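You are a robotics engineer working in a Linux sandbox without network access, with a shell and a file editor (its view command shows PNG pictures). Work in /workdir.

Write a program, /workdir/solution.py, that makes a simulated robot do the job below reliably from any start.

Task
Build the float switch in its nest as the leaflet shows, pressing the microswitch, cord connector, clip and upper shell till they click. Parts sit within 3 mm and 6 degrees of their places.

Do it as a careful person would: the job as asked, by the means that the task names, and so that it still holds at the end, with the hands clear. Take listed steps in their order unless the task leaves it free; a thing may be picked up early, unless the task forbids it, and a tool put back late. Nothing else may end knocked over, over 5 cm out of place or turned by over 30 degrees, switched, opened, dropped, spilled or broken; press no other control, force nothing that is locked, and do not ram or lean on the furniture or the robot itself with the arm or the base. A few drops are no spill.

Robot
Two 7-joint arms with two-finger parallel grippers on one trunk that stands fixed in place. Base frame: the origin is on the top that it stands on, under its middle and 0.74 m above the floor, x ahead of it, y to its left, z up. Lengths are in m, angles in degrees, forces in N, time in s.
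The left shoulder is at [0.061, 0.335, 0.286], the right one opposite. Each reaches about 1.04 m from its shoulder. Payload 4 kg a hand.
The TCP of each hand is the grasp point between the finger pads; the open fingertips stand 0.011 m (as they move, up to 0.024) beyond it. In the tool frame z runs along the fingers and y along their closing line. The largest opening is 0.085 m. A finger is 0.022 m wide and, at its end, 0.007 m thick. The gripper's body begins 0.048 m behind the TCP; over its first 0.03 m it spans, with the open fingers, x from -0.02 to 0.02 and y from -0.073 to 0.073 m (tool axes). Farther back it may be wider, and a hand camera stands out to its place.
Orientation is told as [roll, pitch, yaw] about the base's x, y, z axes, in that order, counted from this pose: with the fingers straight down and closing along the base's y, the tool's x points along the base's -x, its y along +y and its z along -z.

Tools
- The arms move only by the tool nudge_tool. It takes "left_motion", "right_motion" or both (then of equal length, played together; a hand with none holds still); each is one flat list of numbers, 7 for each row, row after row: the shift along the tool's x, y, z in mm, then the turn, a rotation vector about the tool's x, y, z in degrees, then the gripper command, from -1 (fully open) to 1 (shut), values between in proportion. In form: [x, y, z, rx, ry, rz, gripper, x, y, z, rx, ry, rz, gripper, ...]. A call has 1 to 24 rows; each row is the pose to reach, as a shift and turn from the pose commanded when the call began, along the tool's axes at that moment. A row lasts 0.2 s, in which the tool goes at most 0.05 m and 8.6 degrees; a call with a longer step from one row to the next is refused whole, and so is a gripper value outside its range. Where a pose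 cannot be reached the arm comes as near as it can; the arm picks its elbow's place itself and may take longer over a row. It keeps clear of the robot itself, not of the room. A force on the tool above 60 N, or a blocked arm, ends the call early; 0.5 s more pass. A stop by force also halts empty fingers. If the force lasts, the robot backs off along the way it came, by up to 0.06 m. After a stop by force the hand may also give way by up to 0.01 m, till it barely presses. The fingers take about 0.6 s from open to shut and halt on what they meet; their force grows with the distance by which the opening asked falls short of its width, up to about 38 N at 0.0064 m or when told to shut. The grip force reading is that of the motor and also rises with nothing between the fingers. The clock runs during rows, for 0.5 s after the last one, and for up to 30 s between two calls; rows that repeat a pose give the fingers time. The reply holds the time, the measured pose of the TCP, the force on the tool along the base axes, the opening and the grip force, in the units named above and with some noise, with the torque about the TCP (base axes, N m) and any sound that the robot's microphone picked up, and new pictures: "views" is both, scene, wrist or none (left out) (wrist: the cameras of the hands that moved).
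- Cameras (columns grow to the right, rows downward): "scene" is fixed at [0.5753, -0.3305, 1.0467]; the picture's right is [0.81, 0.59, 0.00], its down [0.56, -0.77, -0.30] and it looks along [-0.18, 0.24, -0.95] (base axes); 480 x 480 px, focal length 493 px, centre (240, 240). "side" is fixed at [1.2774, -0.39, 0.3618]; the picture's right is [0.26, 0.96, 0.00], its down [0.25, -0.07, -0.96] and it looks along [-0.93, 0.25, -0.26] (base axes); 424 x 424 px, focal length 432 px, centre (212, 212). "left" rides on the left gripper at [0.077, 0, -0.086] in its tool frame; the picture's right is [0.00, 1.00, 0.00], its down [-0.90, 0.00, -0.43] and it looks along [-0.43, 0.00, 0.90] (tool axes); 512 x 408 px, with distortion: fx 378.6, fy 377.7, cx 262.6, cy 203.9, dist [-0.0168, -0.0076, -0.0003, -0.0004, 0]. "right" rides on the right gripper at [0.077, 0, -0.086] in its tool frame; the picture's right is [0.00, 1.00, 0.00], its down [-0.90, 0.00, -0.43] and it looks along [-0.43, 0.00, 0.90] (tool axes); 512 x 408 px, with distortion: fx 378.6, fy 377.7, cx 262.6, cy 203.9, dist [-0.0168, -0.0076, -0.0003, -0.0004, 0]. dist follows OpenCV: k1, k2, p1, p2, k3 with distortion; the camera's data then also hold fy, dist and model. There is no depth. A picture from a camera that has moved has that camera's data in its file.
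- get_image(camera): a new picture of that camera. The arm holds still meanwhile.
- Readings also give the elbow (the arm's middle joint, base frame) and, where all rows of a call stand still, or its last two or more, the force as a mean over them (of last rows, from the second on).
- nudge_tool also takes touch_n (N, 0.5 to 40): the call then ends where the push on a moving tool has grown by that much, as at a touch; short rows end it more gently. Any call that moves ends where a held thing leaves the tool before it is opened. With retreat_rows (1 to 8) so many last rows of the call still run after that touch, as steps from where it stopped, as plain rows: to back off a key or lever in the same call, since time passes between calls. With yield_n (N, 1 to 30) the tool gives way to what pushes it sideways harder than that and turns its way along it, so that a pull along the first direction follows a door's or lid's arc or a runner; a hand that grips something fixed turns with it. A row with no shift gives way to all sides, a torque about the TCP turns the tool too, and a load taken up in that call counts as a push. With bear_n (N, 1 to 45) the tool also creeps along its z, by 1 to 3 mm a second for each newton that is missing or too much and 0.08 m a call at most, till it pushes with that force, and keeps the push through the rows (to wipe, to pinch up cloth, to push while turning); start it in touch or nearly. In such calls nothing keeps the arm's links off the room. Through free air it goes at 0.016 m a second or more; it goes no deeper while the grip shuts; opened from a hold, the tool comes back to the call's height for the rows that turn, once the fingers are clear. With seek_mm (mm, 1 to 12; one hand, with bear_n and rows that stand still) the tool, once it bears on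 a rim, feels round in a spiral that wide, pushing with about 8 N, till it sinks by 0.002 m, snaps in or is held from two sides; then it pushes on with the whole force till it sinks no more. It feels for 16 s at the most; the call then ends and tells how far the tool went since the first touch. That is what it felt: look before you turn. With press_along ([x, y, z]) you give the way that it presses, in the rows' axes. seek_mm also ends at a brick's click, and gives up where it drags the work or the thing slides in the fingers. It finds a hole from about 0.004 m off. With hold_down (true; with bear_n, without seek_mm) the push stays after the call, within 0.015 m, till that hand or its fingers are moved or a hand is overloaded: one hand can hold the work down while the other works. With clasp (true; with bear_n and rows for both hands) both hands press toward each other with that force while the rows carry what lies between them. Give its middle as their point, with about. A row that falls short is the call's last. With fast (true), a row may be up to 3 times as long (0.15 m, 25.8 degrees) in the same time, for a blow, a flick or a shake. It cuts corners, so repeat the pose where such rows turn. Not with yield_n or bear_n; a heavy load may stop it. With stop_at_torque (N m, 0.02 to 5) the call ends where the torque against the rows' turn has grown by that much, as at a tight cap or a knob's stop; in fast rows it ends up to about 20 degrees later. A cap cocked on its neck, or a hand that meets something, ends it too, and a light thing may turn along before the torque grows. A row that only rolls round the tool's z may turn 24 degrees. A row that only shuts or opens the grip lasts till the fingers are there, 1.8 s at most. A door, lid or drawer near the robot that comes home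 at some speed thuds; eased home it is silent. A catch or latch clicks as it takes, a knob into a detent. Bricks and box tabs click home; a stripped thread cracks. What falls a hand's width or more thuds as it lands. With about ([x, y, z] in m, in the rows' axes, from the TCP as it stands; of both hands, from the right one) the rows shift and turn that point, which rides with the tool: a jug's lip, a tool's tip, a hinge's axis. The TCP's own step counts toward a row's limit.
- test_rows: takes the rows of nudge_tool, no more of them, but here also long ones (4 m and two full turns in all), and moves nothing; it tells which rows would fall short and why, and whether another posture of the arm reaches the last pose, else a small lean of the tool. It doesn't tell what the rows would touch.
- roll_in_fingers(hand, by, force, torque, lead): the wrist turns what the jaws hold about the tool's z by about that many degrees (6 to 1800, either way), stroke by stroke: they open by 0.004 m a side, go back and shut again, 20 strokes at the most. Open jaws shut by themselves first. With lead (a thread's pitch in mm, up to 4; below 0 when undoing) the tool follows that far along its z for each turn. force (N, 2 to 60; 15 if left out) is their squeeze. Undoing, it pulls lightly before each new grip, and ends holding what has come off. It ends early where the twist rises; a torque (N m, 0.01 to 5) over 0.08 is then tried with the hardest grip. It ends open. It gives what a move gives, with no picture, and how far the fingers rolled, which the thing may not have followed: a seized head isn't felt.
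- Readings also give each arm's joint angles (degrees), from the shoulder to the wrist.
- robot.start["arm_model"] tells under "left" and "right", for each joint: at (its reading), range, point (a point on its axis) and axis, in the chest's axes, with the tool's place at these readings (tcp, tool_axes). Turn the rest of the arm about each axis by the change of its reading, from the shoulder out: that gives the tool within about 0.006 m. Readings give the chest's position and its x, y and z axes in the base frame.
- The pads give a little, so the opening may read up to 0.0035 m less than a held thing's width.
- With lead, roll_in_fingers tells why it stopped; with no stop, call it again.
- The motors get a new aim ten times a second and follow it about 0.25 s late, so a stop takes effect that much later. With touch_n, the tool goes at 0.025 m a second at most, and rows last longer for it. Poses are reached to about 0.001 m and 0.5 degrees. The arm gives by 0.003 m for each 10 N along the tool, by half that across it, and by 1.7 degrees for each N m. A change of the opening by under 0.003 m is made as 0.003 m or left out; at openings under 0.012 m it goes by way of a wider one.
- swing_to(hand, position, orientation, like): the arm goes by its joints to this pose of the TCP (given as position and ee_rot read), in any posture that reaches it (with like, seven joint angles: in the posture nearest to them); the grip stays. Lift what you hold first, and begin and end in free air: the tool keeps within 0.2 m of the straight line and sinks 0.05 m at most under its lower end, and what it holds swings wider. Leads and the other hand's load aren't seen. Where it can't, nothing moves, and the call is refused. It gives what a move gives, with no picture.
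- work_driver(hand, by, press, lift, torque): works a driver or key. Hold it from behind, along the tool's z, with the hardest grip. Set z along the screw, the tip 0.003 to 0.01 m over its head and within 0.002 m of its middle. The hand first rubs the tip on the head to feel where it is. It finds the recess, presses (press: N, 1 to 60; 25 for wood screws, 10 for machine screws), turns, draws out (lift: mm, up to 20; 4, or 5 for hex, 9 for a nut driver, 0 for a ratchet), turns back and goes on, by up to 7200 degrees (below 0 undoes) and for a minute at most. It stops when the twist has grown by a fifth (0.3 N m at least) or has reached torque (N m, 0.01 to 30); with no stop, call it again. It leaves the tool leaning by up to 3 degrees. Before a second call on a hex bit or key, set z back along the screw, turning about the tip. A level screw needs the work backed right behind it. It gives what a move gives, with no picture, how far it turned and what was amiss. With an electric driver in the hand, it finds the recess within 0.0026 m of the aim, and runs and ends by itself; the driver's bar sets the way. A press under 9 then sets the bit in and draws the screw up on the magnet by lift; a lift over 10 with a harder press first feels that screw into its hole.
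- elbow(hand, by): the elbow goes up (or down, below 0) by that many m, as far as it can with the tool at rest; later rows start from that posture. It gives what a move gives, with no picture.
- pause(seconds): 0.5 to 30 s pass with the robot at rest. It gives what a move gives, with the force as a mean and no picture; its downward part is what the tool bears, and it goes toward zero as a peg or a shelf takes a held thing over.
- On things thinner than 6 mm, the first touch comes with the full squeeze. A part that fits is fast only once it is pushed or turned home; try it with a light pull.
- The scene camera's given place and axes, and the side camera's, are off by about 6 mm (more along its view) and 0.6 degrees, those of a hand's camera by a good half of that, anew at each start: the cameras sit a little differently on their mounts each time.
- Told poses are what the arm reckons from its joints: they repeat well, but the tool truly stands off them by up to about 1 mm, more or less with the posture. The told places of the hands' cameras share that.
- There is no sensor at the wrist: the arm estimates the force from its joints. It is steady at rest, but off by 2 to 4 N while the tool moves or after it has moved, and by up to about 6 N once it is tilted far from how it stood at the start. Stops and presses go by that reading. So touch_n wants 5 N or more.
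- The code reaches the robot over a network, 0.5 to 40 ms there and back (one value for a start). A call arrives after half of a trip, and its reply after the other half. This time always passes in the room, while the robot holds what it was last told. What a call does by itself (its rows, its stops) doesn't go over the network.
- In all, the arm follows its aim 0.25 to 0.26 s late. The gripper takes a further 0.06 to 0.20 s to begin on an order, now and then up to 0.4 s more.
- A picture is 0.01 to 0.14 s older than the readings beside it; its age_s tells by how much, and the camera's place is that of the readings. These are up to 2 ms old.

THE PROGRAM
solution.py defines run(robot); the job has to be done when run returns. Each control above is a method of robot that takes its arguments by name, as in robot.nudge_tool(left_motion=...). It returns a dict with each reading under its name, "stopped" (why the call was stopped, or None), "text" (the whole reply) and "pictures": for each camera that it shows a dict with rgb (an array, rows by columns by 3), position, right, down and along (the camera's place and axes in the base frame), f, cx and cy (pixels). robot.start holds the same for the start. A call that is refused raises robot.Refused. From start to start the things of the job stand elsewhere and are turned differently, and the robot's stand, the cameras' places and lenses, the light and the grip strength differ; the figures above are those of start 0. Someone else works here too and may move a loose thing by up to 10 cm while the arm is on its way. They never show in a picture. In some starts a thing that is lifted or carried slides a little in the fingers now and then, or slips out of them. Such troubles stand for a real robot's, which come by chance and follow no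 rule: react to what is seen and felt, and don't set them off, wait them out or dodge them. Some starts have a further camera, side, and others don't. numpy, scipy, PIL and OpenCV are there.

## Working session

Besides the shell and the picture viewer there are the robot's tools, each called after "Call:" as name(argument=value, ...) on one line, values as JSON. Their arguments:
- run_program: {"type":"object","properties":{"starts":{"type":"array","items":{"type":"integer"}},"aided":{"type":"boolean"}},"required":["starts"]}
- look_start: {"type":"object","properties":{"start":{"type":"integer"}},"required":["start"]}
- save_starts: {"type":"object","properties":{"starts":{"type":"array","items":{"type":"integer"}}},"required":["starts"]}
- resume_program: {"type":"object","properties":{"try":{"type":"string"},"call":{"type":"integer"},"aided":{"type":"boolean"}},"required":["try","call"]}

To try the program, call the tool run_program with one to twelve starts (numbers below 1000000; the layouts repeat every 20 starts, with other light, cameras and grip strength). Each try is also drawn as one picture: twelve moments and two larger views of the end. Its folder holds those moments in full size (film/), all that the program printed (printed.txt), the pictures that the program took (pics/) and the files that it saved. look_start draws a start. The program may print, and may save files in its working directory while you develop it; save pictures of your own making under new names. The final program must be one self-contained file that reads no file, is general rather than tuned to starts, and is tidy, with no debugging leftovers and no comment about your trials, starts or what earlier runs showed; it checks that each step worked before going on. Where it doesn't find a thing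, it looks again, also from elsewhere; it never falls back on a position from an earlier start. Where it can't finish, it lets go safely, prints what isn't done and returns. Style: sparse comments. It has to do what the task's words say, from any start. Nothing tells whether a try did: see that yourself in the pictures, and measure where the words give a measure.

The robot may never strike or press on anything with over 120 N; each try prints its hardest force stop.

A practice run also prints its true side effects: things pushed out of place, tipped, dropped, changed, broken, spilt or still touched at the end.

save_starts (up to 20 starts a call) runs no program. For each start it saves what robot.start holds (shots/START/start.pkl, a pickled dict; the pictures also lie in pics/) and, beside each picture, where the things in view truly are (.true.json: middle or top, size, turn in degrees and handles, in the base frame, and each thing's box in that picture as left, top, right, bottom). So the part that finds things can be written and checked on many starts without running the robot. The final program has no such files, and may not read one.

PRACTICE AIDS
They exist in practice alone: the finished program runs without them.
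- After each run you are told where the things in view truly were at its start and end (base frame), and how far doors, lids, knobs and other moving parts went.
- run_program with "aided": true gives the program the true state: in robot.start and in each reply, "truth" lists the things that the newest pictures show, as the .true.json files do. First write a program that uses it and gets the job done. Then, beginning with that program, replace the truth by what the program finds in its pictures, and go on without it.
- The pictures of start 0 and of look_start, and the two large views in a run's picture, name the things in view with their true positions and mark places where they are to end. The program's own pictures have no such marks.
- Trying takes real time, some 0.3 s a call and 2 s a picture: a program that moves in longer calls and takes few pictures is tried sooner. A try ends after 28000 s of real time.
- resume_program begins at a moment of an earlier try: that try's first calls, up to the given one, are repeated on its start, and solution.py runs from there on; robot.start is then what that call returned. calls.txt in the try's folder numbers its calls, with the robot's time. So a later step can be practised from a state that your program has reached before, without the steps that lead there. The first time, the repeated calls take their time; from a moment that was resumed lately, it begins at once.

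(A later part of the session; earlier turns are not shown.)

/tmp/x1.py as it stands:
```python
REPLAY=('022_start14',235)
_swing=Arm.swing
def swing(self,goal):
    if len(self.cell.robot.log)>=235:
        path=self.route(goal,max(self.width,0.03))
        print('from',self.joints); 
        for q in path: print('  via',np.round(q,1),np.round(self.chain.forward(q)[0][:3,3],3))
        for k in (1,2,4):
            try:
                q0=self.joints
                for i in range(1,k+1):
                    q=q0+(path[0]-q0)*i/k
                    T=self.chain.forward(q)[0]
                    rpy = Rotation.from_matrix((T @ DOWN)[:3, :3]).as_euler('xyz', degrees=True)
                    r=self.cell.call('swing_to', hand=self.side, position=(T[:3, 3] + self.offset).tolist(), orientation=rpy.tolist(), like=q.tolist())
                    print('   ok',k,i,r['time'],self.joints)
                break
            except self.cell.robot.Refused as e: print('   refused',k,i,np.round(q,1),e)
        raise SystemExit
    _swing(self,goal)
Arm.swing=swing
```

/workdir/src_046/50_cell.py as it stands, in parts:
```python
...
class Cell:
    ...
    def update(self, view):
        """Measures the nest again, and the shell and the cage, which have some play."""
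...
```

```bash
cd /workdir && cat src/50_cell.py; cat runs/053*/printed.txt; cat tools/off.py
```

```text
# ---------------------------------------------------------------- the bench and what is on it

NEST = Model(nest_solids())
BOLTS = Model([loft([level(circle(x, y, 5, 6), z) for z in (7, 12)]) for x in (-71, 81) for y in (-41, 41)])
SEAT = shift(z=0.008)
SHEET = Model([box(-215, 215, -3, 300, -1, 0)])
SHEET_SLOPE = 63.2
AHEAD = shift(0.35, -0.15)
LOOKOUTS = ((0, 0), (0.22, 0.08), (-0.22, 0.08), (0.2, -0.2), (-0.2, -0.2), (0, 0.1), (0, -0.15))


def on_bench(pose):
    return lean(pose) < 1.5 and pose[2, 3] < 0.003


class Relief:
    """How high some triangles stand over each millimetre of the bench, with a margin round them."""
    CORNER, SIZE = np.array([-0.5, -1.0]), 1700

    def __init__(self, faces):
        heights, tops = np.zeros((self.SIZE, self.SIZE), np.float32), faces[..., 2].max(1)
        for k in np.argsort(tops):
            cv2.fillConvexPoly(heights, self.cells(faces[k]), float(tops[k]))
        self.heights = cv2.dilate(heights, cv2.getStructuringElement(cv2.MORPH_ELLIPSE, (5, 5)))

    def cells(self, pts):
        return np.clip(np.round((pts[:, :2] - self.CORNER) / MM), 0, self.SIZE - 1).astype(np.int32)

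    def under(self, pts):
        column, row = self.cells(pts).T
        return self.heights[row, column]

    def room(self, pts):
        """The least height of some points over it."""
        return (pts[:, 2] - self.under(pts)).min()


class Cell:
    """The robot, and where the nest, the leaflet and the parts were last seen."""

    def __init__(self, robot):
        self.robot, self.last, self.clicks = robot, robot.start, 0
        self.arms = [Arm(self, 'right'), Arm(self, 'left')]
        self.parts, self.built = leaflet_parts(), []
        self.nest = self.surveyed = self.leaflet = self.scene_fix = self.charts = None

    def call(self, name, **arguments):
        self.last = getattr(self.robot, name)(**arguments)
        trace(self, name, arguments)  # dbg
        self.clicks += sum(line.count('snap') + line.count('click')
                           for line in self.last['text'].splitlines() if line.startswith('heard'))
        return self.last

    def room_gap(self, spheres):
        """Least distance of spheres from the leaflet and the wall behind it."""
        z, radius = spheres[:, 2], spheres[:, 3]
        if self.leaflet is None:
            return (z - radius - 0.24).min()
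        across, depth, _ = apply(inv(self.leaflet), spheres[:, :3]).T
        slope = math.radians(SHEET_SLOPE)
        sheet = np.max([z * math.cos(slope) - depth * math.sin(slope), z - 0.27, np.abs(across) - 0.22], axis=0)
        back = self.nest[:2, 1] * np.sign(self.nest[:2, 1] @ self.leaflet[:2, 1])
        wall = max(self.leaflet[:2, 3] @ back + 0.2, *(arm.chain.foot @ back + 0.11 for arm in self.arms))
        return (np.minimum(sheet, wall - spheres[:, :2] @ back) - radius).min()

    def relief(self, leave):
        """The nest and all parts but one."""
        faces = [NEST.faces(self.nest), BOLTS.faces(self.nest)]
        for part in self.parts:
            if part is not leave and part.pose is not None:
                faces.append(part.model.faces(part.pose))
            elif part is not leave and part.spot is not None:
                drum = loft([level(circle(0, 0, 0.7 * part.radius / MM), z) for z in (0, part.model.high[2] / MM)])
                faces.append(Model([drum]).faces(shift(*part.spot)))
        return Relief(np.vstack(faces))

    def top(self):
        """The height of what is built."""
        return max([NEST.high[2]] + [part.pose[2, 3] + part.model.high[2] for part in self.built])

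    def headroom(self):
        """The height at which the fingers and their load pass over everything."""
        return max(self.top(), 0.029) + 0.025 + 0.025 * any(part.astray for part in self.parts)

    def body(self, viewer=None):
        """Spheres over the robot, but for the arm that holds the camera."""
        spheres = [MAST]
        for arm in self.arms:
            spheres += arm.chain.spheres(arm.joints, arm.width)[:1 if arm is viewer else 3]
        return np.vstack(spheres)

    def covers(self, leave=None):
        """The faces of the nest and of what is built in it."""
        return [NEST.faces(self.nest)] + [part.model.faces(part.pose) for part in self.built if part is not leave]

    def chart(self, view):
        fixed = [] if self.leaflet is None else [SHEET.faces(self.leaflet @ turn(x=SHEET_SLOPE)), *self.covers()]
        return Chart(view, self.body(view.arm) if view.body is None else view.body, fixed)

    def reach(self, arm, poses, opening, margin=MARGIN):
        """A posture for the first of some poses, its cost, and where the other arm is to rest."""
        other = arm.other
        rests = ([other.joints] if other.pose[2, 3] > 0.5 else []) + other.rests()
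        for k, rest in enumerate(rests):
            if other.clearance(rest, others=arm.rests()[0]) > 0.01:
                q, cost = arm.posture(poses, opening, margin, rest)
                if q is not None:
                    return q, cost + 0.3 * k, rest
                if cost is None:
                    break
        return None, math.inf, None

    def bring(self, arm, q, rest):
        if np.abs(arm.other.joints - rest)[:6].max() > 2:
            if arm.other.clearance(rest) < 0.01:
                arm.park()
            arm.other.go(rest)
        arm.go(q)
        if not arm.calibrated:
            arm.calibrate()

    def look_at(self, spot, height=0.07, after=None):
        """A picture of a place by the hand that gets there most easily; after a view, from another side."""
        options = []
        for arm in [after.arm] if after else self.arms:
            out = unit(np.r_[spot[:2] - arm.chain.foot, 0])
            for extra, back, tilt in ((0, 0, 0), (0, 0.04, 8), (0.03, 0.07, 20), (0.06, -0.06, -15), (0.08, 0.12, 32)):
                tip = shift(*spot * [1, 1, 0] - back * out + (height + extra) * UP)
                lean_out = twist(np.r_[0, 0, 0, math.radians(tilt) * np.cross(out, UP)])
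                found = []
                for yaw in heading(arm.pose @ DOWN) + (np.arange(90, 271, 45) if after else np.arange(0, 360, 45)):
                    T = tip @ lean_out @ turn(z=yaw) @ DOWN @ shift(0.4 * (height - 0.07), 0, -0.02)
                    q, cost, rest = self.reach(arm, [T], 0.07)
                    if q is not None:
                        travel = np.abs(q - arm.joints).max() / 90 + 0.5 * (arm.other.pose[2, 3] < 0.5)
                        found.append((cost + travel + abs(tilt) / 4, arm, q, rest))
                options += found
                if found:
                    break
        if not options:
            raise Trouble('no hand camera can get there')
        _, arm, q, rest = min(options, key=lambda option: option[0])
        self.bring(arm, q, rest)
        if arm.width < 0.02:
            arm.open(0.06)
        return arm.look()

    def overviews(self):
        """Pictures of the bench: the scene camera's, then a hand camera's from high over one place after another."""
        for arm in self.arms:
            arm.park()
        view = View(self.robot.get_image(camera='scene')['pictures']['scene'])
        view.told, view.body = self.scene_fix @ view.told, self.body()
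        yield view
        for x, y in LOOKOUTS:
            try:
                view = self.look_at(apply(AHEAD if self.nest is None else self.nest, (x, y, 0)), 0.3)
            except Trouble:
                continue
            view.body = self.body(view.arm)
            yield view

    def survey(self):
        """Finds the nest, the leaflet and the parts."""
        for arm in self.arms:
            if arm.pose[2, 3] < 0.35:
                arm.rise(0.36 - arm.pose[2, 3], pace=0.03)
        self.nest = self.leaflet = None
        self.scene_fix, views, charts = np.eye(4), [], []
        for view in self.overviews():
            views.append(view)
            charts.append(self.chart(view))
            if self.nest is None:
                rough, score = charts[-1].nest()
                note('nest', pose_text(rough), score)  # dbg
                if score < 0.62:
                    continue
                self.nest, by_scene = rough, view.arm is None
            leaflet, score, source = best_of((*chart.leaflet(self.nest), chart) for chart in charts)
            note('leaflet', pose_text(leaflet), score)  # dbg
            if score > 0.7 - 0.05 * len(views):
                self.leaflet = leaflet
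                if self.measure_nest():
                    break
                self.nest = self.leaflet = None
        else:
            raise Trouble('the nest and the leaflet are not to be seen')
        if by_scene:
            self.scene_fix = shift(*(self.nest - rough)[:2, 3])
            views[0].told = self.scene_fix @ views[0].told
        if source is charts[0]:
            self.leaflet = self.scene_fix @ self.leaflet
        self.charts = [self.chart(view) for view in views]
        for part in self.parts:
            spots = sorted((spot for chart in self.charts for spot in chart.spots(part)), key=lambda spot: spot[0])
            part.spot = next((spot for misfit, spot in spots if misfit < 2), None)
            note('spot', part.name, part.spot, [round(m, 1) for m, _ in spots[:3]])  # dbg

    def measure_nest(self):
        """Takes a close look at the nest; tells whether it is there."""
        view, found = self.look_at(self.nest[:3, 3], 0.1), []
        for way in (0, 180):
            _, T = ranked(matches(view, NEST, [self.nest @ turn(z=way + a) for a in range(-6, 7, 2)], 0.03))[0]
            found.append(refine(view, NEST, T, 0.015, (4, 4, 1, 0.1, 0.1, 2), yaws=range(-4, 5, 2)))
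        self.nest, share = best_of(found)
        self.surveyed = self.nest
        note('nest', pose_text(self.nest), share, [round(s, 2) for _, s in found])  # dbg
        return share > 0.45

    def home(self, part):
        """Where a part belongs, going by the built part that it sits in."""
        shell, cage, home = self.parts[0], self.parts[3], self.nest @ SEAT @ part.place
        base = cage if part.name in ('striker', 'steel ball', 'clip') else shell
        return home if part is base else upright(base.pose @ inv(base.place) @ part.place, home[2, 3])

    def in_place(self, part, pose):
        """Whether a pose is a part's place, or just above it."""
        off = min((inv(self.home(part)) @ pose @ turn(z=a) for a in part.turns), key=lambda T: abs(heading(T)))
        square = part.round or np.linalg.norm(rotvec(off)) < 4.5
        return square and np.linalg.norm(off[:2, 3]) < 0.0024 and -0.002 < off[2, 3] < 0.0035

    def sits(self, view, part):
        """Whether a picture shows a part in its place."""
        self.update(view)
        T, share = fit([view], part.model, self.home(part), (1.5, 1.5, 1.5, 2, 2, 2), others=self.covers(part))
        note('built', part.name, pose_text(inv(self.home(part)) @ T), share, truth_text(self, part))  # dbg
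        return (share > (0.3 if part.round else 0.42) and self.in_place(part, T)
                and not backward(view, part, T, share, self.covers(part)))

    def look_into(self, part, after=None):
        return self.look_at(self.home(part)[:3, 3], self.top() + 0.04, after)

    def update(self, view):
        """Measures the nest again, and the shell and the cage, which have some play."""
        load = view.arm.load
        hand = [load.part.model.faces(view.tool @ load.pose)] if load else []
        sigma, others = (1.5, 1.5, 0.7, 0.05, 0.05, 0.5), self.covers()[1:] + hand
        near = fit([view], NEST, self.nest, sigma, others=others)
        afresh = refine(view, NEST, self.surveyed, 0.006, sigma, others, yaws=(-1, 0, 1))
        nest, share = afresh if afresh[1] > near[1] + 0.03 else near
        text = 'nest moved %s %.2f' % (pose_text(inv(self.nest) @ nest), share)  # dbg
        moved = upright(nest, nest[2, 3]) @ inv(self.nest) if share > 0.45 else np.eye(4)
        self.nest = moved @ self.nest
        for part in self.built:
            part.pose = moved @ part.pose
        for k, part in enumerate(self.built):
            if part.name in ('lower shell', 'ball cage'):
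                T, share = fit([view], part.model, part.pose, (0.7, 0.7, 0.1, 0.05, 0.05, 0.7),
                               others=self.covers(part) + hand, spreads=(2, 1.5, 1, 0.8))
                text += ' / %s %s %.2f' % (part.name, pose_text(inv(self.home(part)) @ T), share)  # dbg
                if share > 0.42:
                    moved = upright(T, part.pose[2, 3]) @ inv(part.pose)
                    for later in self.built[k:]:
                        later.pose = moved @ later.pose
        note(text)  # dbg

    def track(self, view, part, reach):
        """Measures a part again that should be where it was."""
        T, share = refine(view, part.model, part.pose, reach, FLAT if on_bench(part.pose) else (2, 2, 0.7, 1, 1, 3))
        note('track', pose_text(T), share)  # dbg
        if share < 0.7 * part.least or backward(view, part, T, share):
            part.astray |= part.misses > 1
            raise Trouble(f'the {part.name} is not as it was seen')
        part.pose = frame(part.pose[:3, :3], T[:3, 3]) if part.round else T

    def recognise(self, view, chart, part, spot):
        """The pose of a part that stands on the bench within 2 cm of a spot, or None."""
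        yaws = [0] if part.round else range(0, 360 // len(part.turns), 8)
        found = []
        for _, T in ranked(matches(view, part.model, [shift(*spot[:2]) @ turn(z=yaw) for yaw in yaws], 0.02)):
            if len(found) < 4 and all(abs(wrap(heading(T) - heading(tried))) > 20 for tried, _ in found):
                found.append(refine(view, part.model, T, 0.006, FLAT, yaws=(0, -4, 4)))
        T, share = best_of(found + [refine(view, part.model, best_of(found)[0] @ part.half_turn, 0.003, FLAT)])
        misfit = chart.mismatch(part, apply(T, part.model.middle))
        note('recognise', part.name, share, pose_text(T), 'colour', misfit)  # dbg
        if share < part.least or misfit > (25 if share > 0.65 else 9):
            return None
        return shift(*T[:3, 3]) if part.round else T

    def places(self, part):
        """Where to look for a part: where it was, then wherever a fresh overview shows something like it."""
        if part.spot is not None:
            yield part.spot
        for limit in (2.5, 6):
            for view in self.overviews():
                yield from [spot for misfit, spot in self.chart(view).spots(part)[:3] if misfit < limit]
            part.astray = True
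            yield self.nest[:3, 3]

    def find(self, part):
        """Measures where a part lies, and the parts that stand close by."""
        part.pose = None
        for spot in self.places(part):
            view = self.look_at(spot, 0.1 if part.astray else 0.07)
            chart = self.chart(view)
            if part.astray:
                poses = [self.recognise_astray(view, part)]
            else:
                poses = (self.recognise(view, chart, part, s) for s in [s for _, s in chart.spots(part)[:2]] + [spot])
            part.pose = next((T for T in poses if T is not None), None)
            if part.pose is not None:
                part.spot = apply(part.pose, part.model.middle) * [1, 1, 0]
                for other in self.parts:
                    if other is not part and other not in self.built:
                        self.notice(view, chart, other, part)
                return
        part.steps += 3
        raise Trouble(f'the {part.name} is nowhere to be seen')

    def notice(self, view, chart, other, part):
        for misfit, spot in chart.spots(other)[:1]:
            if misfit < 3 and part.radius < np.linalg.norm(spot - part.spot) < part.radius + other.radius + 0.04:
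                T = self.recognise(view, chart, other, spot)
                if T is not None and np.linalg.norm(T[:3, 3] - part.spot) > part.radius:
                    other.pose, other.spot = T, T[:3, 3]

    def guesses(self, view, chart, part, relief):
        """Ways in which a part may lie on the bench or the nest, going by one picture; the likeliest first."""
        over_nest = apply(self.nest, [(x * MM, y * MM, 0) for x in range(-75, 90, 40) for y in (-40, 0, 40)])
        over_nest[:, 2] = 0.7 * relief.under(over_nest)
        spots = [spot for _, spot in chart.spots(part)[:3]] + list(over_nest[view.inside(view.project(over_nest), 20)])
        hits = [hit for spot in spots
                for hit in matches(view, part.model, [shift(*spot) @ T for T in part.lies()], 0.025)]
        note('guesses', part.name, [round(s, 2) for s, _ in ranked(hits)[:8]])  # dbg
        return part.distinct(ranked((score * self.vacancy(part, T), T) for score, T in hits if score > 1.5), 16, 25)

    def vacancy(self, part, T):
        """The trust in a pose of a part, which is less where another part was seen."""
        middle = apply(T, part.model.middle)
        taken = any(np.linalg.norm((middle - other.spot)[:2]) < other.radius + 0.004
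                    for other in self.parts if other is not part and other.spot is not None)
        return 0.7 if taken else 1.0

    def misfit(self, view, bench, part, T):
        """How far a picture's colour is from a part's where that would show."""
        colour = surface_colour(view, part.model, T, self.covers()) - bench
        return part.mismatch(colour, in_nest=np.linalg.norm((T - self.nest)[:2, 3]) < 0.07)

    def judge(self, views, bench, part, T, trust):
        """A pose with its score and with the share of its edges that two views show, each times the trust in it."""
        score, share = agreement(views, part.model, T, self.covers())
        possible = self.misfit(views[0], bench, part, T) < 25 and apply(T, part.model.vertices)[:, 2].min() > -0.004
        note('   judge', 'score', score, 'share', share, 'colour', self.misfit(views[0], bench, part, T), trust, (apply(T, part.model.middle) / MM).round(1), 'yaw', heading(T), 'lean', lean(T)) if VERBOSE else 0  # dbg
        trust *= self.vacancy(part, T) * possible
        return T, score * trust, share * trust

    def askew(self, view, part):
        """The pose in which a picture shows a part lying on its place, as a list of one or none."""
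        middle = shift(*part.model.middle)
        poses = [self.home(part) @ middle @ shift(z=0.003) @ turn(*by) @ inv(middle)
                 for by in itertools.product([0] if part.round else range(-20, 21, 10), repeat=3)]
        hits = ranked(matches(view, part.model, poses, 0.006, self.covers()))[:4]
        T, share = best_of(settle([view], part, T, self.covers()) for _, T in hits)
        note('askew', pose_text(inv(self.home(part)) @ T), share)  # dbg
        return [T] if share > 0.5 else []

    def recognise_astray(self, view, part):
        """The pose of a part that may lie anyhow, from a picture and a second one from another side; or None."""
        chart, model, relief = self.chart(view), part.model, self.relief(part)
        landed = []
        if self.misfit(view, chart.bench, part, self.home(part)) < 15:
            if self.sits(view, part) and self.sits(self.look_into(part, after=view), part):
                return self.home(part)
            landed = self.askew(view, part)
        known = [(NEST, self.nest)] + [(other.model, other.pose) for other in self.built]
        sifted = [sift(view, part, chart.bench, known)]
        guesses = landed + self.guesses(sifted[0], chart, part, relief)
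        if not guesses:
            return None
        views, found = [view, self.look_at(apply(guesses[0], model.middle), 0.1, after=view)], [(None, 0, 0)]
        for T in guesses:
            ray = apply(T, model.middle) - view.pose[:3, 3]
            T = shift(*-ray * apply(T, model.vertices)[:, 2].min() / ray[2]) @ T
            if not relief.under(apply(T, [model.middle]))[0]:
                T, _ = refine(view, model, T, 0.003, FLAT, self.covers(), yaws=(0, -4, 4))
                T, _ = fit(views, model, T, FLAT, shift(*T[:3, 3]), self.covers())
                found.append(self.judge(views, chart.bench, part, T, 1.0))
        sifted.append(sift(views[1], part, chart.bench, known))
        tried = []
        for middle in (apply(T, model.middle) for T in guesses):
            if best_of(found)[2] < 0.5 and len(tried) < 2 and all(np.linalg.norm(middle - p) > 0.02 for p in tried):
                tried.append(middle)
                for T in landed * (len(tried) == 1) + tumble(sifted, part, middle):
                    T, _ = settle(views, part, T, self.covers())
                    propped = relief.under(apply(T, model.vertices)).any()
                    found.append(self.judge(views, chart.bench, part, T, 0.9 if propped else 0.7))
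        T, _, share = best_of(found)
        note('astray', part.name, 'score', _, 'share', share, *([] if T is None else [(apply(T, model.middle) / MM).round(1), 'yaw', heading(T), 'lean', lean(T)]), truth_world(part))  # dbg
        if share < 0.9 * part.least:
            return None
        if part.flip is None:
            return shift(*T[:3, 3]) if part.round else T
        note('print', [print_shows(v, S) for S in (T, T @ part.flip) for v in views])  # dbg
        return max((T, T @ part.flip),
                   key=lambda S: 0.02 * S[:3, 2] @ part.top + part.printed * sum(print_shows(v, S) for v in views))

begin hell 503,-50 cage 486,-50 iker 508,-50
0 0 [0.4865, -0.0497, 0.0536] [-1.5, 0.5, 4.6] hell 503,-50 cage 486,-50 iker 505,-50 | hell 503,-50 cage 486,-50 iker 505,-50 
0 0 [0.4863, -0.0499, 0.0538] [-1.0, 0.9, 2.6] hell 503,-50 cage 486,-50 iker 505,-50 | hell 503,-50 cage 486,-50 iker 505,-50 
0 0 [0.4862, -0.0497, 0.0537] [0.1, 1.7, 4.1] hell 503,-50 cage 486,-50 iker 505,-50 | hell 503,-50 cage 486,-50 iker 505,-50 
-0.5 0 [0.486, -0.0499, 0.0537] [0.0, -0.2, 2.4] hell 503,-50 cage 486,-50 iker 505,-50 | hell 503,-50 cage 486,-50 iker 505,-50 
-0.5 0 [0.4858, -0.0497, 0.0537] [0.3, -0.8, 3.6] hell 503,-50 cage 486,-50 iker 505,-50 | hell 503,-50 cage 485,-50 iker 505,-50 
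-0.5 0 [0.4859, -0.0497, 0.0537] [-1.3, -1.1, 4.3] hell 503,-50 cage 486,-50 iker 506,-50 | hell 503,-50 cage 485,-50 iker 505,-50 
0.5 0 [0.4865, -0.0497, 0.0536] [-1.9, 0.7, 1.9] hell 503,-50 cage 486,-50 iker 507,-49 | hell 503,-50 cage 486,-50 iker 506,-50 
0.5 0 [0.4865, -0.0498, 0.0535] [1.4, 0.6, -0.9] hell 503,-50 cage 486,-50 iker 504,-50 | hell 503,-50 cage 486,-50 iker 504,-50 
0.5 0 [0.4865, -0.0502, 0.0535] [-2.2, -1.6, 1.8] hell 503,-50 cage 486,-50 iker 503,-50 | hell 503,-50 cage 486,-50 iker 503,-50 
-1 0 [0.4853, -0.0494, 0.0534] [-1.4, 0.7, 2.5] hell 503,-50 cage 485,-50 iker 501,-50 | hell 503,-50 cage 485,-50 iker 501,-50 
-1 0 [0.4851, -0.0494, 0.0537] [-0.1, 0.0, 3.4] hell 503,-50 cage 485,-50 iker 501,-50 | hell 502,-50 cage 485,-50 iker 501,-50 
-1 0 [0.485, -0.0497, 0.0536] [0.1, 1.4, 0.9] hell 502,-50 cage 485,-50 iker 502,-50 | hell 502,-50 cage 485,-50 iker 501,-50 
1 0 [0.4875, -0.0492, 0.0564] [-1.2, -0.3, 6.9] hell 502,-50 cage 485,-50 iker 501,-50 | hell 502,-50 cage 485,-50 iker 501,-50 
1 0 [0.4875, -0.0493, 0.0564] [-1.8, -0.1, 6.4] hell 502,-50 cage 485,-50 iker 502,-50 | hell 502,-50 cage 485,-50 iker 501,-50 
1 0 [0.4875, -0.0493, 0.0563] [-2.0, -2.5, 6.4] hell 502,-50 cage 485,-50 iker 502,-50 | hell 502,-50 cage 485,-50 iker 502,-50 
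0 0.8 [0.4863, -0.0499, 0.0554] [0.2, -0.7, 5.2] hell 503,-50 cage 486,-50 iker 502,-50 | hell 503,-50 cage 485,-51 iker 501,-51 
0 0.8 [0.4863, -0.0499, 0.0556] [-0.8, 0.8, 5.4] hell 503,-50 cage 486,-50 iker 502,-50 | hell 503,-50 cage 485,-51 iker 502,-51 
0 -0.8 [0.4879, -0.0484, 0.0606] [0.1, -0.1, 11.7] hell 503,-50 cage 485,-51 iker 503,-50 | hell 503,-50 cage 485,-51 iker 503,-50 
0 -0.8 [0.4879, -0.0483, 0.0603] [-2.5, -2.5, 14.2] hell 503,-50 cage 486,-50 iker 504,-50 | hell 503,-50 cage 486,-50 iker 504,-50 
-1.4 0 [0.4848, -0.0494, 0.0558] [-1.5, 0.2, 8.7] hell 502,-50 cage 485,-50 iker 502,-49 | hell 502,-50 cage 485,-50 iker 502,-49 
-1.4 0 [0.4851, -0.0493, 0.0555] [-0.9, -1.6, 6.9] hell 502,-50 cage 485,-50 iker 502,-49 | hell 502,-50 cage 484,-50 iker 502,-50 
1.4 0 [0.4883, -0.0494, 0.0584] [-1.6, 0.5, 9.5] hell 502,-50 cage 484,-50 iker 502,-49 | hell 502,-50 cage 484,-50 iker 502,-50 
1.4 0 [0.4882, -0.0496, 0.0583] [-1.2, -1.4, 10.3] hell 502,-50 cage 484,-50 iker 502,-50 | hell 502,-50 cage 484,-50 iker 502,-50 
# offline harness for the astray cases of a run
import sys,pickle,glob,time,os
sys.path.insert(0,'/workdir/tools')
from mont import mont
src=''.join(open(f).read() for f in sorted(glob.glob('/workdir/'+os.environ.get('SRC','src')+'/*.py')))
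exec(compile(src,'src','exec'))
exec('def draw'+open('/workdir/tools/lib.py').read().split('def draw')[1])
np.set_printoptions(precision=3,suppress=True,linewidth=170)
def note(*a): print('     ',*[round(float(x),3) if isinstance(x,(float,np.floating)) else x for x in a]) if VERBOSE else None
VERBOSE=True
def pose_text(T): return '(%.1f %.1f %.1f | %.1f %.1f %.1f)' % (*T[:3, 3] * 1000, *Rotation.from_matrix(T[:3, :3]).as_euler('xyz', degrees=True))
def truth_world(p): return ''
def truth_text(c,p): return ''
def trace(*a): pass
class Rob:
    class Refused(Exception): pass
def rundir(n): return glob.glob('/workdir/runs/%s*'%n)[0]
def setup(start,log,case):
    r=Rob(); r.start=start; r.log=[]; b=Builder(r); cell=b.cell
    cell.nest,cell.leaflet=case['nest'],case['leaflet']; cell.surveyed=cell.nest
    for p in cell.parts: p.pose,p.spot=case['parts'][p.name]
    cell.built=[p for n in case['built'] for p in cell.parts if p.name==n]
    arm=next(a for a in cell.arms if a.side==case['side']); arm.mount=case['mount']
    def view(i):
        cell.last=next(o for _,_,o in log[i::-1] if 'left_width' in o)
        return View(log[i][2]['pictures'][arm.side],arm)
    second=view(case['second']); first=view(case['first'])
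    cell.look_at=lambda *a,**k: second
    return b,cell,next(p for p in cell.parts if p.name==case['part']),first,second
def cases(n):
    d=rundir(n); start,log=pickle.load(open(d+'/log.pkl','rb'))
    for c in pickle.load(open(d+'/cases.pkl','rb')): yield c,setup(start,log,c)
def sheet(ims,path='/workdir/view/a.png',n=4,size=300):
    ims=[cv2.resize(i,(size,size),interpolation=cv2.INTER_AREA) for i in ims]
    while len(ims)%n: ims.append(np.zeros((size,size,3),np.uint8))
    cv2.imwrite(path,np.vstack([np.hstack(ims[i:i+n]) for i in range(0,len(ims),n)]))
class FakeArm:
    def __init__(s,p): s.width,s.mount,s.side,s.stray,s.cell=p['width'],p['mount'],p['side'],np.eye(4),None
def mkview(p): return View(p['pic'],FakeArm(p))
def dataset(name): return pickle.load(open('/workdir/view/set_%s.pkl'%name.replace(' ','_'),'rb'))
PARTS={p.name:p for p in leaflet_parts()}
```

```bash
cd /workdir && for d in runs/046* runs/045* ; do echo "== $d"; awk '/===== clip/{f=1} /===== upper/{f=0} f' $d/notes.txt | grep -E "^ *(down|built|press touch|hover error)" | tail -4; done; cat tools/dbg.py; cat tools/x1.py
```

```text
== runs/046_start126
hover error (-0.4 0.3 12.9 | 0.1 0.2 -0.1)
down (0.1 0.0 1.0 | 0.1 0.1 -0.1) [1.6 1.  1.7] proud 1.073
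built clip (0.7 -0.2 1.8 | -0.2 -0.8 -0.1) 0.704 
press touch (-0.4 0.1 -0.5 | -0.1 -0.1 0.0) [-1.2 -0.2  0.4]
== runs/046_start127
hover error (-0.3 0.7 13.0 | 0.0 0.0 0.1)
down (0.2 -0.3 0.8 | 0.0 -0.0 0.1) [-1.2  0.5  1.2] proud 0.821
built clip (-0.2 -0.0 1.6 | 0.1 0.0 -0.1) 0.759 
press touch (0.4 0.2 -0.2 | 0.0 0.1 -0.0) [ 0.6 -1.1 -0.3]
== runs/046_start128
hover error (-0.1 -0.2 13.1 | 0.1 0.2 0.1)
down (0.2 0.5 1.2 | 0.2 -0.0 0.1) [0.2 0.4 2.9] proud 1.288
built clip (0.8 0.2 1.7 | -0.1 -0.6 0.1) 0.8 
press touch (-0.2 -0.3 -0.4 | -0.1 -0.2 0.0) [-1.   0.8  0.9]
== runs/046_start129
hover error (-0.0 -0.3 13.3 | 0.1 -0.2 -0.2)
down (0.2 0.4 2.1 | 0.2 -0.2 -0.3) [-2.3 -0.6  3.5] proud 2.195
built clip (-0.5 -0.0 2.0 | -0.1 0.0 0.1) 0.687 
press touch (0.2 -0.1 -1.0 | -0.0 0.2 -0.0) [-0.8  0.1  1.1]
== runs/046_start130
== runs/046_start131
hover error (-0.3 -0.2 12.9 | -0.1 0.1 0.5)
down (0.4 0.2 1.2 | -0.0 0.1 -0.1) [ 0.3 -0.1  0.7] proud 1.21
built clip (0.9 0.2 1.5 | 0.1 -0.4 -0.1) 0.755 
press touch (0.3 -0.3 -0.1 | -0.4 0.0 -0.0) [0.  0.5 1.2]
== runs/046_start132
hover error (-0.2 -0.1 13.2 | 0.1 -0.2 0.3)
down (0.0 0.3 0.9 | 0.0 -0.1 -0.2) [-0.2 -0.2  3.4] proud 0.921
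built clip (-0.3 0.1 1.4 | 0.0 0.1 -0.2) 0.855 
press touch (0.6 -0.2 0.1 | -0.4 -0.3 -0.0) [-1.7 -0.1  7.1]
== runs/046_start133
hover error (-0.1 0.1 13.0 | -0.1 -0.2 -0.2)
down (0.4 0.4 1.4 | -0.1 -0.2 -0.1) [-1.2 -1.4  2.9] proud 1.508
built clip (0.6 0.6 1.1 | -0.0 -0.5 -0.2) 0.731 
press touch (-0.3 -0.1 -0.2 | 0.1 -0.2 0.0) [ 0.4 -0.6  0. ]
== runs/046_start134
hover error (0.1 -0.3 12.9 | -0.2 0.2 -0.0)
down (0.6 0.1 1.3 | -0.1 -0.4 -0.1) [-3.4 -0.1  2.8] proud 1.46
built clip (0.9 0.1 1.3 | -0.3 -0.4 -0.1) 0.764 
press touch (-0.2 -0.0 0.1 | 0.1 0.4 0.0) [-0.6  0.   6.9]
== runs/046_start135
hover error (-0.5 0.1 12.5 | -0.2 0.2 -0.1)
down (0.4 -0.4 1.0 | -0.2 0.2 -0.2) [-2.4 -0.6  3.4] proud 1.108
built clip (0.7 -0.3 1.5 | -0.1 -0.7 -0.2) 0.731 
press touch (-0.4 0.2 -0.4 | -0.1 -0.2 0.0) [-1.3  0.4  2.9]
== runs/046_start137
hover error (-0.1 -0.5 13.3 | 0.0 -0.2 -0.2)
down (0.8 0.2 1.3 | 0.1 -0.2 -0.1) [-1.1 -2.   6.7] proud 1.439
built clip (0.8 -0.1 1.6 | 0.0 -0.7 -0.3) 0.702 
press touch (-0.0 0.3 -0.2 | -0.0 0.1 -0.0) [ 0.7 -0.7  3.3]
== runs/046_start138
hover error (0.2 0.0 13.5 | 0.1 0.1 0.0)
down (0.5 -0.0 1.3 | 0.1 0.0 -0.0) [1.4 1.2 2.7] proud 1.357
built clip (0.6 0.2 1.5 | -0.1 -0.5 0.0) 0.66 
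press touch (-0.1 -0.3 -0.2 | 0.1 0.2 0.0) [1.3 1.3 1.7]
== runs/045_start117
hover error (-0.1 -0.8 12.8 | 0.0 -0.1 -0.2)
down (-0.0 -0.4 0.4 | 0.0 -0.1 -0.3) [-2.3  0.9  4.3] proud 0.447
built clip (0.8 -0.3 1.4 | 0.2 -0.7 -0.1) 0.738 
press touch (0.3 0.3 -0.7 | -0.1 0.1 -0.0) [-0.1 -0.7  0.9]


import pickle, time as _time
np.set_printoptions(precision=4, suppress=True, linewidth=170)
def note(*a):
    line = ' '.join(str(round(float(x), 3) if isinstance(x, (float, np.floating)) else x) for x in a)
    with open('notes.txt', 'a') as f: f.write(line + '\n')
    if line.startswith(('TROUBLE no click', 'END')): print(line[:110], flush=True)
def pose_text(T):
    return '(%.1f %.1f %.1f | %.1f %.1f %.1f)' % (*T[:3, 3] * 1000, *Rotation.from_matrix(T[:3, :3]).as_euler('xyz', degrees=True))
_TRUTH = {}
VERBOSE = False
def truth_text(cell, p):
    t = _TRUTH.get(p.name.replace('clip', 'cage clip'))
    if not t: return ''
    c = apply(inv(cell.nest @ SEAT), t['centre']) * 1000
    return 'TRUE c(%.1f %.1f %.1f) yaw %.0f tilt %s z %s' % (*c, wrap(t['yaw'] - heading(cell.nest)), t['tilt'], t['foot_top_z'])
def truth_world(p):
    t = _TRUTH.get(p.name.replace('clip', 'cage clip'))
    return '' if not t else 'TRUE c(%.1f %.1f %.1f) yaw %s tilt %s z %s' % (*np.multiply(t['centre'], 1000), t['yaw'], t['tilt'], t['foot_top_z'])
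_KEYS = ('hardest press', 'stops so far', 'time', 'left_', 'right_', 'left joints', 'right joints', 'chest', 'picture', 'truth')
def trace(cell, name, a):
    extra = [l for l in cell.last['text'].split('\n') if l and not l.startswith(_KEYS)]
    if extra: note('   [%s t=%.1f]' % (name, cell.last['time']), ' / '.join(extra)[:400])
_run = run
_CASES = []
_astray = Cell.recognise_astray
def _spy_astray(cell, view, part):
    case = dict(part=part.name, first=len(cell.robot.log) - 1, nest=cell.nest, leaflet=cell.leaflet, side=view.arm.side,
                parts={p.name: (p.pose, p.spot) for p in cell.parts}, built=[p.name for p in cell.built], mount=view.arm.mount)
    t0 = _time.process_time()
    T = _astray(cell, view, part)
    case.update(second=len(cell.robot.log) - 1, found=T, truth=_TRUTH.get(part.name.replace('clip', 'cage clip')))
    note('astray took', _time.process_time() - t0, 'views', case['first'], case['second'])
    _CASES.append(case)
    return T
Cell.recognise_astray = _spy_astray
REPLAY = None
class _Spy:
    def __init__(s, robot):
        s.r = robot; s.start = robot.start; s.Refused = robot.Refused; s.log = []; s.old = []
        if REPLAY:
            import glob
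            s.start, old = pickle.load(open(glob.glob('/workdir/runs/' + REPLAY[0])[0] + '/log.pkl', 'rb'))
            s.old = old[:REPLAY[1]]
    def __getattr__(s, k):
        def f(**a):
            if len(s.log) < len(s.old):
                k0, a0, o = s.old[len(s.log)]
                if k0 != k: raise SystemExit('replay diverged at %d: %s / %s' % (len(s.log), k0, k))
                if len(s.log) == len(s.old) - 1: note('>>>>> LIVE')
            else:
                o = getattr(s.r, k)(**a)
            for t in o.get('truth', []) or []: _TRUTH[t['name']] = t
            s.log.append((k, a, o))
            return o
        return f
def run(robot):
    spy = _Spy(robot); t0 = _time.time()
    try:
        _run(spy)
    finally:
        note('END sim time', max([o.get('time', 0) for _, _, o in spy.log] + [0]), 'calls', len(spy.log), 'real', round(_time.time() - t0))
        pickle.dump(_CASES, open('cases.pkl', 'wb'))
        pickle.dump((dict(spy.start), spy.log), open('log.pkl', 'wb'))
REPLAY=('043_start117',54)
```

```bash
cd /workdir && sed -n 190,200p runs/046_start129/calls.txt | cut -c1-200; sed -n 236,243p runs/046_start134/calls.txt | cut -c1-200; cat > solution.py <<'EOF'
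import numpy as np
def run(robot):
    side = 'right' if robot.start['right_width'] < 0.04 else 'left'
    st = {}; rng = np.random.default_rng(1)
    def show():
        st.clear()
        st.update({x['name']: x for x in robot.get_image(camera=side).get('truth', []) or []})
        if 'striker' in st and 'ball cage' in st:
            return np.round((np.array(st['striker']['centre'][:2]) - st['ball cage']['centre'][:2]) * 1000).astype(int).tolist() + np.round(np.array(st['ball cage']['centre'][:2])*1000).astype(int).tolist()
        return None
    at = np.zeros(3); grip = 1
    def go(pts, **k):
        nonlocal at
        r = robot.nudge_tool(**{side + '_motion': [float(x) for p in pts for x in (*(np.array(p) - at), 0, 0, 0, grip)]}, **k)
        at = np.array(pts[-1], float)
        return r
    for n in range(60):
        mode, z = [('A', 13.3), ('B', 10.7), ('C', 9.0)][n % 3]
        dx, dy = rng.normal(size=2) * 0.3
        go([(dx, dy, 0)] * 2)
        a = show()
        r = go([(dx, dy, k) for k in np.r_[np.linspace(1, z, int(z) + 1), z]])
        grip = 0.059
        go([at] * 2)
        b = show()
        go([(0, 0, 11.5)] * 2)
        grip = 1
        go([at] * 2)
        go([(0, 0, 8), (0, 0, 4), (0, 0, 0), (0, 0, 0)])
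        print(mode, '%.1f %.1f' % (dx, dy), r[side + '_contact_force'], a, b, st.get('cage clip', {}).get('foot_top_z'), 'snap' * ('snap' in r['text']), flush=True)
EOF
```

```text
190 287.2 s get_image
191 289.6 s swing_to
192 289.6 s get_image
193 292.4 s nudge_tool
194 292.4 s get_image
195 294.2 s nudge_tool
196 297.7 s nudge_tool
197 297.7 s get_image
198 300.0 s nudge_tool
199 301.1 s nudge_tool
200 301.2 s get_image
236 376.6 s get_image
237 379.3 s nudge_tool
238 379.4 s get_image
239 381.0 s nudge_tool
240 384.3 s nudge_tool
241 384.3 s get_image
242 386.0 s nudge_tool
243 387.1 s nudge_tool
```

Call:
resume_program(try="046_start134", call=239, aided=true)

```text
start 134: the program ran to its end; ended at 914 s after 480 calls; force stops 0; side effects: fs clip is still touched; picture: runs/054_start134/film.png
truly, at the start (base frame, m): lower shell middle [0.333, -0.12, 0.009], turned 136.0 degrees; ball cage middle [0.175, -0.073, 0.008], turned -61.0 degrees; striker middle [0.651, 0.001, 0.01], turned 92.0 degrees; steel ball middle [0.726, -0.235, 0.01], turned -139.0 degrees; microswitch middle [0.539, -0.152, 0.005], turned -144.0 degrees; cord connector middle [0.526, -0.218, 0.008], turned 38.0 degrees; cage clip middle [0.375, 0.062, 0.008], turned 57.0 degrees; upper shell middle [0.754, -0.021, 0.014], turned 97.0 degrees; leaflet middle [0.472, 0.294, 0.133], turned -6.0 degrees
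truly, at the end (base frame, m): lower shell middle [0.503, -0.05, 0.017], turned 0.0 degrees; ball cage middle [0.486, -0.05, 0.02], turned 0.0 degrees; striker middle [0.507, -0.05, 0.025], turned 0.0 degrees; steel ball middle [0.479, -0.049, 0.025], turned -93.0 degrees; microswitch middle [0.525, -0.05, 0.023], turned 0.0 degrees; cord connector middle [0.561, -0.05, 0.022], turned 0.0 degrees; cage clip middle [0.482, -0.05, 0.045], turned 0.0 degrees; upper shell middle [0.754, -0.021, 0.014], turned 97.0 degrees; leaflet middle [0.472, 0.294, 0.133], turned -6.0 degrees
-0.4 -0.1 [-0.8, 0.7, 1.5] [16, 0, 486, -50] [16, 0, 486, -50] [0.025, 0.041] 
A 0.0 0.1 [-1.1, -1.0, 6.5] [17, 0, 485, -50] [16, 0, 486, -50] [0.025, 0.041] 
B -0.3 -0.3 [0.0, 1.4, -0.6] [16, 0, 486, -50] [17, 0, 486, -50] [0.025, 0.041] 
C 0.1 -0.1 [-1.6, 0.9, 0.7] [17, 0, 486, -50] [17, 0, 486, -50] [0.025, 0.041] 
A 0.1 0.2 [-0.8, 1.5, 5.0] [17, 0, 486, -50] [17, 0, 486, -50] [0.025, 0.041] 
B -0.5 0.1 [-0.1, 0.5, -0.2] [17, 0, 486, -50] [13, 0, 484, -50] [0.025, 0.041] 
C 0.4 -0.1 [-0.6, -0.3, 0.6] [13, 0, 484, -50] [14, 0, 484, -50] [0.025, 0.041] 
A -0.2 0.2 [-1.3, 0.1, 3.4] [14, 0, 484, -50] [22, 0, 484, -50] [0.025, 0.041] 
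B 0.1 0.3 [-0.6, -0.1, 3.0] [22, 0, 484, -50] [22, 0, 484, -50] [0.025, 0.041] 
C -0.1 -0.4 [-2.2, -1.9, 5.2] [22, 0, 484, -50] [20, 0, 485, -50] [0.025, 0.041] 
A -0.0 -0.1 [-0.6, -0.5, 3.2] [20, 0, 485, -50] [21, 0, 485, -50] [0.025, 0.041] 
B 0.2 0.1 [-1.9, 1.8, -1.4] [21, 0, 485, -50] [21, 0, 485, -50] [0.025, 0.041] 
C -0.5 -0.4 [0.3, 0.8, -0.2] [21, 0, 485, -50] [21, 0, 485, -50] [0.025, 0.041] 
A 0.3 0.2 [-0.1, -1.2, 5.7] [21, 0, 485, -50] [21, 0, 485, -50] [0.025, 0.041] 
B -0.2 -0.0 [0.2, 0.6, 0.5] [21, 0, 485, -50] [20, 0, 486, -50] [0.025, 0.041] 
C 0.1 0.1 [-1.8, 0.2, -0.2] [21, 0, 485, -50] [21, 0, 485, -50] [0.025, 0.041] 
A 0.3 0.1 [-1.3, -0.6, 3.8] [20, 0, 485, -50] [21, 0, 485, -50] [0.025, 0.041] 
B -0.0 -0.1 [-1.4, -0.9, 0.9] [20, 0, 486, -50] [20, 0, 486, -50] [0.025, 0.041] 
C 0.3 -0.7 [-1.3, 0.0, 6.4] [20, 0, 486, -50] [21, -1, 486, -50] [0.025, 0.041] 
A -0.0 0.0 [-0.3, -1.9, 5.2] [22, 1, 485, -50] [22, 1, 485, -50] [0.025, 0.041] 
B -0.4 0.1 [-0.4, 1.2, 1.8] [22, 0, 485, -50] [22, -1, 485, -50] [0.025, 0.041] 
C -0.2 0.3 [2.4, 1.0, -0.3] [22, -1, 485, -50] [22, -1, 485, -50] [0.025, 0.041] 
A -0.0 0.2 [-2.3, 0.8, 4.6] [21, 0, 485, -51] [21, -1, 485, -50] [0.025, 0.041] 
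B 0.4 0.1 [-0.5, -1.0, 2.3] [21, -1, 485, -50] [22, -1, 485, -50] [0.025, 0.041] 
C -0.3 -0.5 [-1.2, -1.7, 7.2] [22, -1, 485, -50] [22, 0, 485, -50] [0.023, 0.048] 
A 0.5 -0.0 [-1.2, 0.3, 5.1] [21, 0, 485, -51] [22, 0, 485, -50] [0.023, 0.048] 
B -0.2 0.0 [-0.8, -1.1, 0.2] [22, 0, 485, -51] [22, 0, 485, -51] [0.023, 0.048] 
C -0.1 0.3 [0.0, 0.6, 0.3] [22, 0, 485, -51] [22, 0, 485, -51] [0.023, 0.048] 
A 0.0 0.0 [0.1, 0.2, 2.7] [22, 0, 485, -51] [22, 0, 485, -51] [0.023, 0.048] 
B -0.2 0.1 [-0.2, -0.4, 1.3] [22, 0, 485, -51] [21, 0, 486, -51] [0.025, 0.044] 
C -0.3 0.2 [-0.9, -0.7, 2.2] [21, -1, 486, -50] [21, 0, 486, -50] [0.023, 0.044]
```

```bash
cd /workdir && cat runs/054*/printed.txt
```

```text
A 0.1 0.2 [0.4, 0.0, 2.9] [22, 0, 486, -50] [22, 0, 486, -50] [0.025, 0.041] 
B 0.1 -0.4 [0.8, 1.3, 1.5] [22, 0, 486, -50] [22, 0, 486, -50] [0.025, 0.041] 
C 0.3 0.1 [-1.4, -1.3, 1.8] [22, 0, 486, -50] [22, 0, 486, -50] [0.025, 0.041] 
A -0.2 0.2 [-2.7, -1.6, 4.4] [22, 0, 486, -50] [22, 0, 486, -50] [0.025, 0.041] 
B 0.1 0.1 [0.0, -0.4, 1.2] [22, 0, 486, -50] [22, 0, 486, -50] [0.025, 0.041] 
C 0.0 0.2 [-0.4, -0.3, 1.1] [22, 0, 486, -50] [22, 0, 486, -50] [0.025, 0.041] 
A -0.2 -0.0 [-0.8, 1.1, 6.2] [22, 0, 486, -50] [22, 0, 486, -50] [0.025, 0.041] 
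B -0.1 0.2 [0.4, 1.2, 0.9] [22, 0, 486, -50] [22, 0, 486, -50] [0.025, 0.041] 
C 0.0 -0.1 [-1.3, 0.5, 0.3] [22, 0, 486, -50] [22, 0, 486, -50] [0.025, 0.041] 
A -0.2 -0.1 [-1.6, 0.5, 5.1] [22, 0, 486, -50] [18, 0, 486, -49] [0.025, 0.041] 
B 0.0 -0.1 [0.6, -0.3, 1.9] [18, 0, 486, -50] [18, 0, 486, -50] [0.025, 0.041] 
C 0.4 0.3 [-0.2, 1.5, 1.8] [18, 0, 486, -50] [18, 0, 486, -50] [0.025, 0.041] 
A -0.8 -0.6 [-2.3, -2.4, 11.9] [18, 0, 486, -50] [20, 1, 486, -50] [0.023, 0.049] 
B -0.1 -0.1 [-1.9, 0.1, 0.8] [19, 0, 486, -50] [19, 0, 486, -50] [0.025, 0.041] 
C 0.1 0.1 [-2.3, 1.7, 0.0] [19, 0, 486, -50] [19, 0, 486, -50] [0.025, 0.041] 
A 0.6 -0.3 [-0.3, -0.9, 3.6] [19, 0, 486, -50] [21, 0, 486, -49] [0.025, 0.041] 
B -0.1 0.6 [0.2, -0.1, 0.3] [21, 0, 486, -50] [21, 0, 486, -50] [0.025, 0.041] 
C 0.2 0.2 [0.1, -0.8, 1.8] [20, 0, 486, -50] [21, 0, 485, -50] [0.025, 0.041] 
A -0.2 -0.5 [-1.4, -0.9, 11.4] [21, 0, 485, -50] [21, 0, 486, -50] [0.023, 0.048] 
B 0.1 0.0 [-0.2, -1.6, 1.1] [21, -1, 486, -50] [21, 0, 486, -50] [0.025, 0.044] 
C -0.4 -0.2 [0.6, -0.9, 3.1] [21, 0, 486, -50] [21, 0, 486, -50] [0.025, 0.044] 
A -0.0 -0.3 [0.0, -1.9, 4.0] [21, 0, 486, -50] [21, 0, 486, -50] [0.023, 0.044] 
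B -0.0 0.0 [-1.0, 0.9, 2.0] [21, 0, 486, -50] [21, 0, 486, -50] [0.023, 0.044] 
C 0.0 -0.2 [-0.6, 2.6, 0.8] [21, 0, 486, -50] [21, 0, 486, -50] [0.023, 0.044] 
A 0.2 0.3 [-1.8, -1.4, 4.9] [21, 0, 486, -50] [16, 0, 485, -50] [0.025, 0.041] 
B 0.1 -0.2 [-1.0, -1.7, 1.9] [16, 0, 485, -50] [16, 0, 485, -50] [0.025, 0.041] 
C 0.2 -0.2 [-0.3, -0.8, 1.6] [16, 0, 485, -50] [16, 0, 485, -50] [0.025, 0.041] 
A 0.3 -0.3 [0.3, 0.7, 3.6] [16, 0, 485, -50] [16, 1, 486, -50] [0.025, 0.041] 
B 0.3 -0.0 [-0.2, -0.5, 1.1] [16, 1, 486, -50] [16, 1, 486, -50] [0.025, 0.041] 
C -0.4 -0.1 [-0.8, 0.7, 1.5] [16, 0, 486, -50] [16, 0, 486, -50] [0.025, 0.041] 
A 0.0 0.1 [-1.1, -1.0, 6.5] [17, 0, 485, -50] [16, 0, 486, -50] [0.025, 0.041] 
B -0.3 -0.3 [0.0, 1.4, -0.6] [16, 0, 486, -50] [17, 0, 486, -50] [0.025, 0.041] 
C 0.1 -0.1 [-1.6, 0.9, 0.7] [17, 0, 486, -50] [17, 0, 486, -50] [0.025, 0.041] 
A 0.1 0.2 [-0.8, 1.5, 5.0] [17, 0, 486, -50] [17, 0, 486, -50] [0.025, 0.041] 
B -0.5 0.1 [-0.1, 0.5, -0.2] [17, 0, 486, -50] [13, 0, 484, -50] [0.025, 0.041] 
C 0.4 -0.1 [-0.6, -0.3, 0.6] [13, 0, 484, -50] [14, 0, 484, -50] [0.025, 0.041] 
A -0.2 0.2 [-1.3, 0.1, 3.4] [14, 0, 484, -50] [22, 0, 484, -50] [0.025, 0.041] 
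B 0.1 0.3 [-0.6, -0.1, 3.0] [22, 0, 484, -50] [22, 0, 484, -50] [0.025, 0.041] 
C -0.1 -0.4 [-2.2, -1.9, 5.2] [22, 0, 484, -50] [20, 0, 485, -50] [0.025, 0.041] 
A -0.0 -0.1 [-0.6, -0.5, 3.2] [20, 0, 485, -50] [21, 0, 485, -50] [0.025, 0.041] 
B 0.2 0.1 [-1.9, 1.8, -1.4] [21, 0, 485, -50] [21, 0, 485, -50] [0.025, 0.041] 
C -0.5 -0.4 [0.3, 0.8, -0.2] [21, 0, 485, -50] [21, 0, 485, -50] [0.025, 0.041] 
A 0.3 0.2 [-0.1, -1.2, 5.7] [21, 0, 485, -50] [21, 0, 485, -50] [0.025, 0.041] 
B -0.2 -0.0 [0.2, 0.6, 0.5] [21, 0, 485, -50] [20, 0, 486, -50] [0.025, 0.041] 
C 0.1 0.1 [-1.8, 0.2, -0.2] [21, 0, 485, -50] [21, 0, 485, -50] [0.025, 0.041] 
A 0.3 0.1 [-1.3, -0.6, 3.8] [20, 0, 485, -50] [21, 0, 485, -50] [0.025, 0.041] 
B -0.0 -0.1 [-1.4, -0.9, 0.9] [20, 0, 486, -50] [20, 0, 486, -50] [0.025, 0.041] 
C 0.3 -0.7 [-1.3, 0.0, 6.4] [20, 0, 486, -50] [21, -1, 486, -50] [0.025, 0.041] 
A -0.0 0.0 [-0.3, -1.9, 5.2] [22, 1, 485, -50] [22, 1, 485, -50] [0.025, 0.041] 
B -0.4 0.1 [-0.4, 1.2, 1.8] [22, 0, 485, -50] [22, -1, 485, -50] [0.025, 0.041] 
C -0.2 0.3 [2.4, 1.0, -0.3] [22, -1, 485, -50] [22, -1, 485, -50] [0.025, 0.041] 
A -0.0 0.2 [-2.3, 0.8, 4.6] [21, 0, 485, -51] [21, -1, 485, -50] [0.025, 0.041] 
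B 0.4 0.1 [-0.5, -1.0, 2.3] [21, -1, 485, -50] [22, -1, 485, -50] [0.025, 0.041] 
C -0.3 -0.5 [-1.2, -1.7, 7.2] [22, -1, 485, -50] [22, 0, 485, -50] [0.023, 0.048] 
A 0.5 -0.0 [-1.2, 0.3, 5.1] [21, 0, 485, -51] [22, 0, 485, -50] [0.023, 0.048] 
B -0.2 0.0 [-0.8, -1.1, 0.2] [22, 0, 485, -51] [22, 0, 485, -51] [0.023, 0.048] 
C -0.1 0.3 [0.0, 0.6, 0.3] [22, 0, 485, -51] [22, 0, 485, -51] [0.023, 0.048] 
A 0.0 0.0 [0.1, 0.2, 2.7] [22, 0, 485, -51] [22, 0, 485, -51] [0.023, 0.048] 
B -0.2 0.1 [-0.2, -0.4, 1.3] [22, 0, 485, -51] [21, 0, 486, -51] [0.025, 0.044] 
C -0.3 0.2 [-0.9, -0.7, 2.2] [21, -1, 486, -50] [21, 0, 486, -50] [0.023, 0.044] 
```

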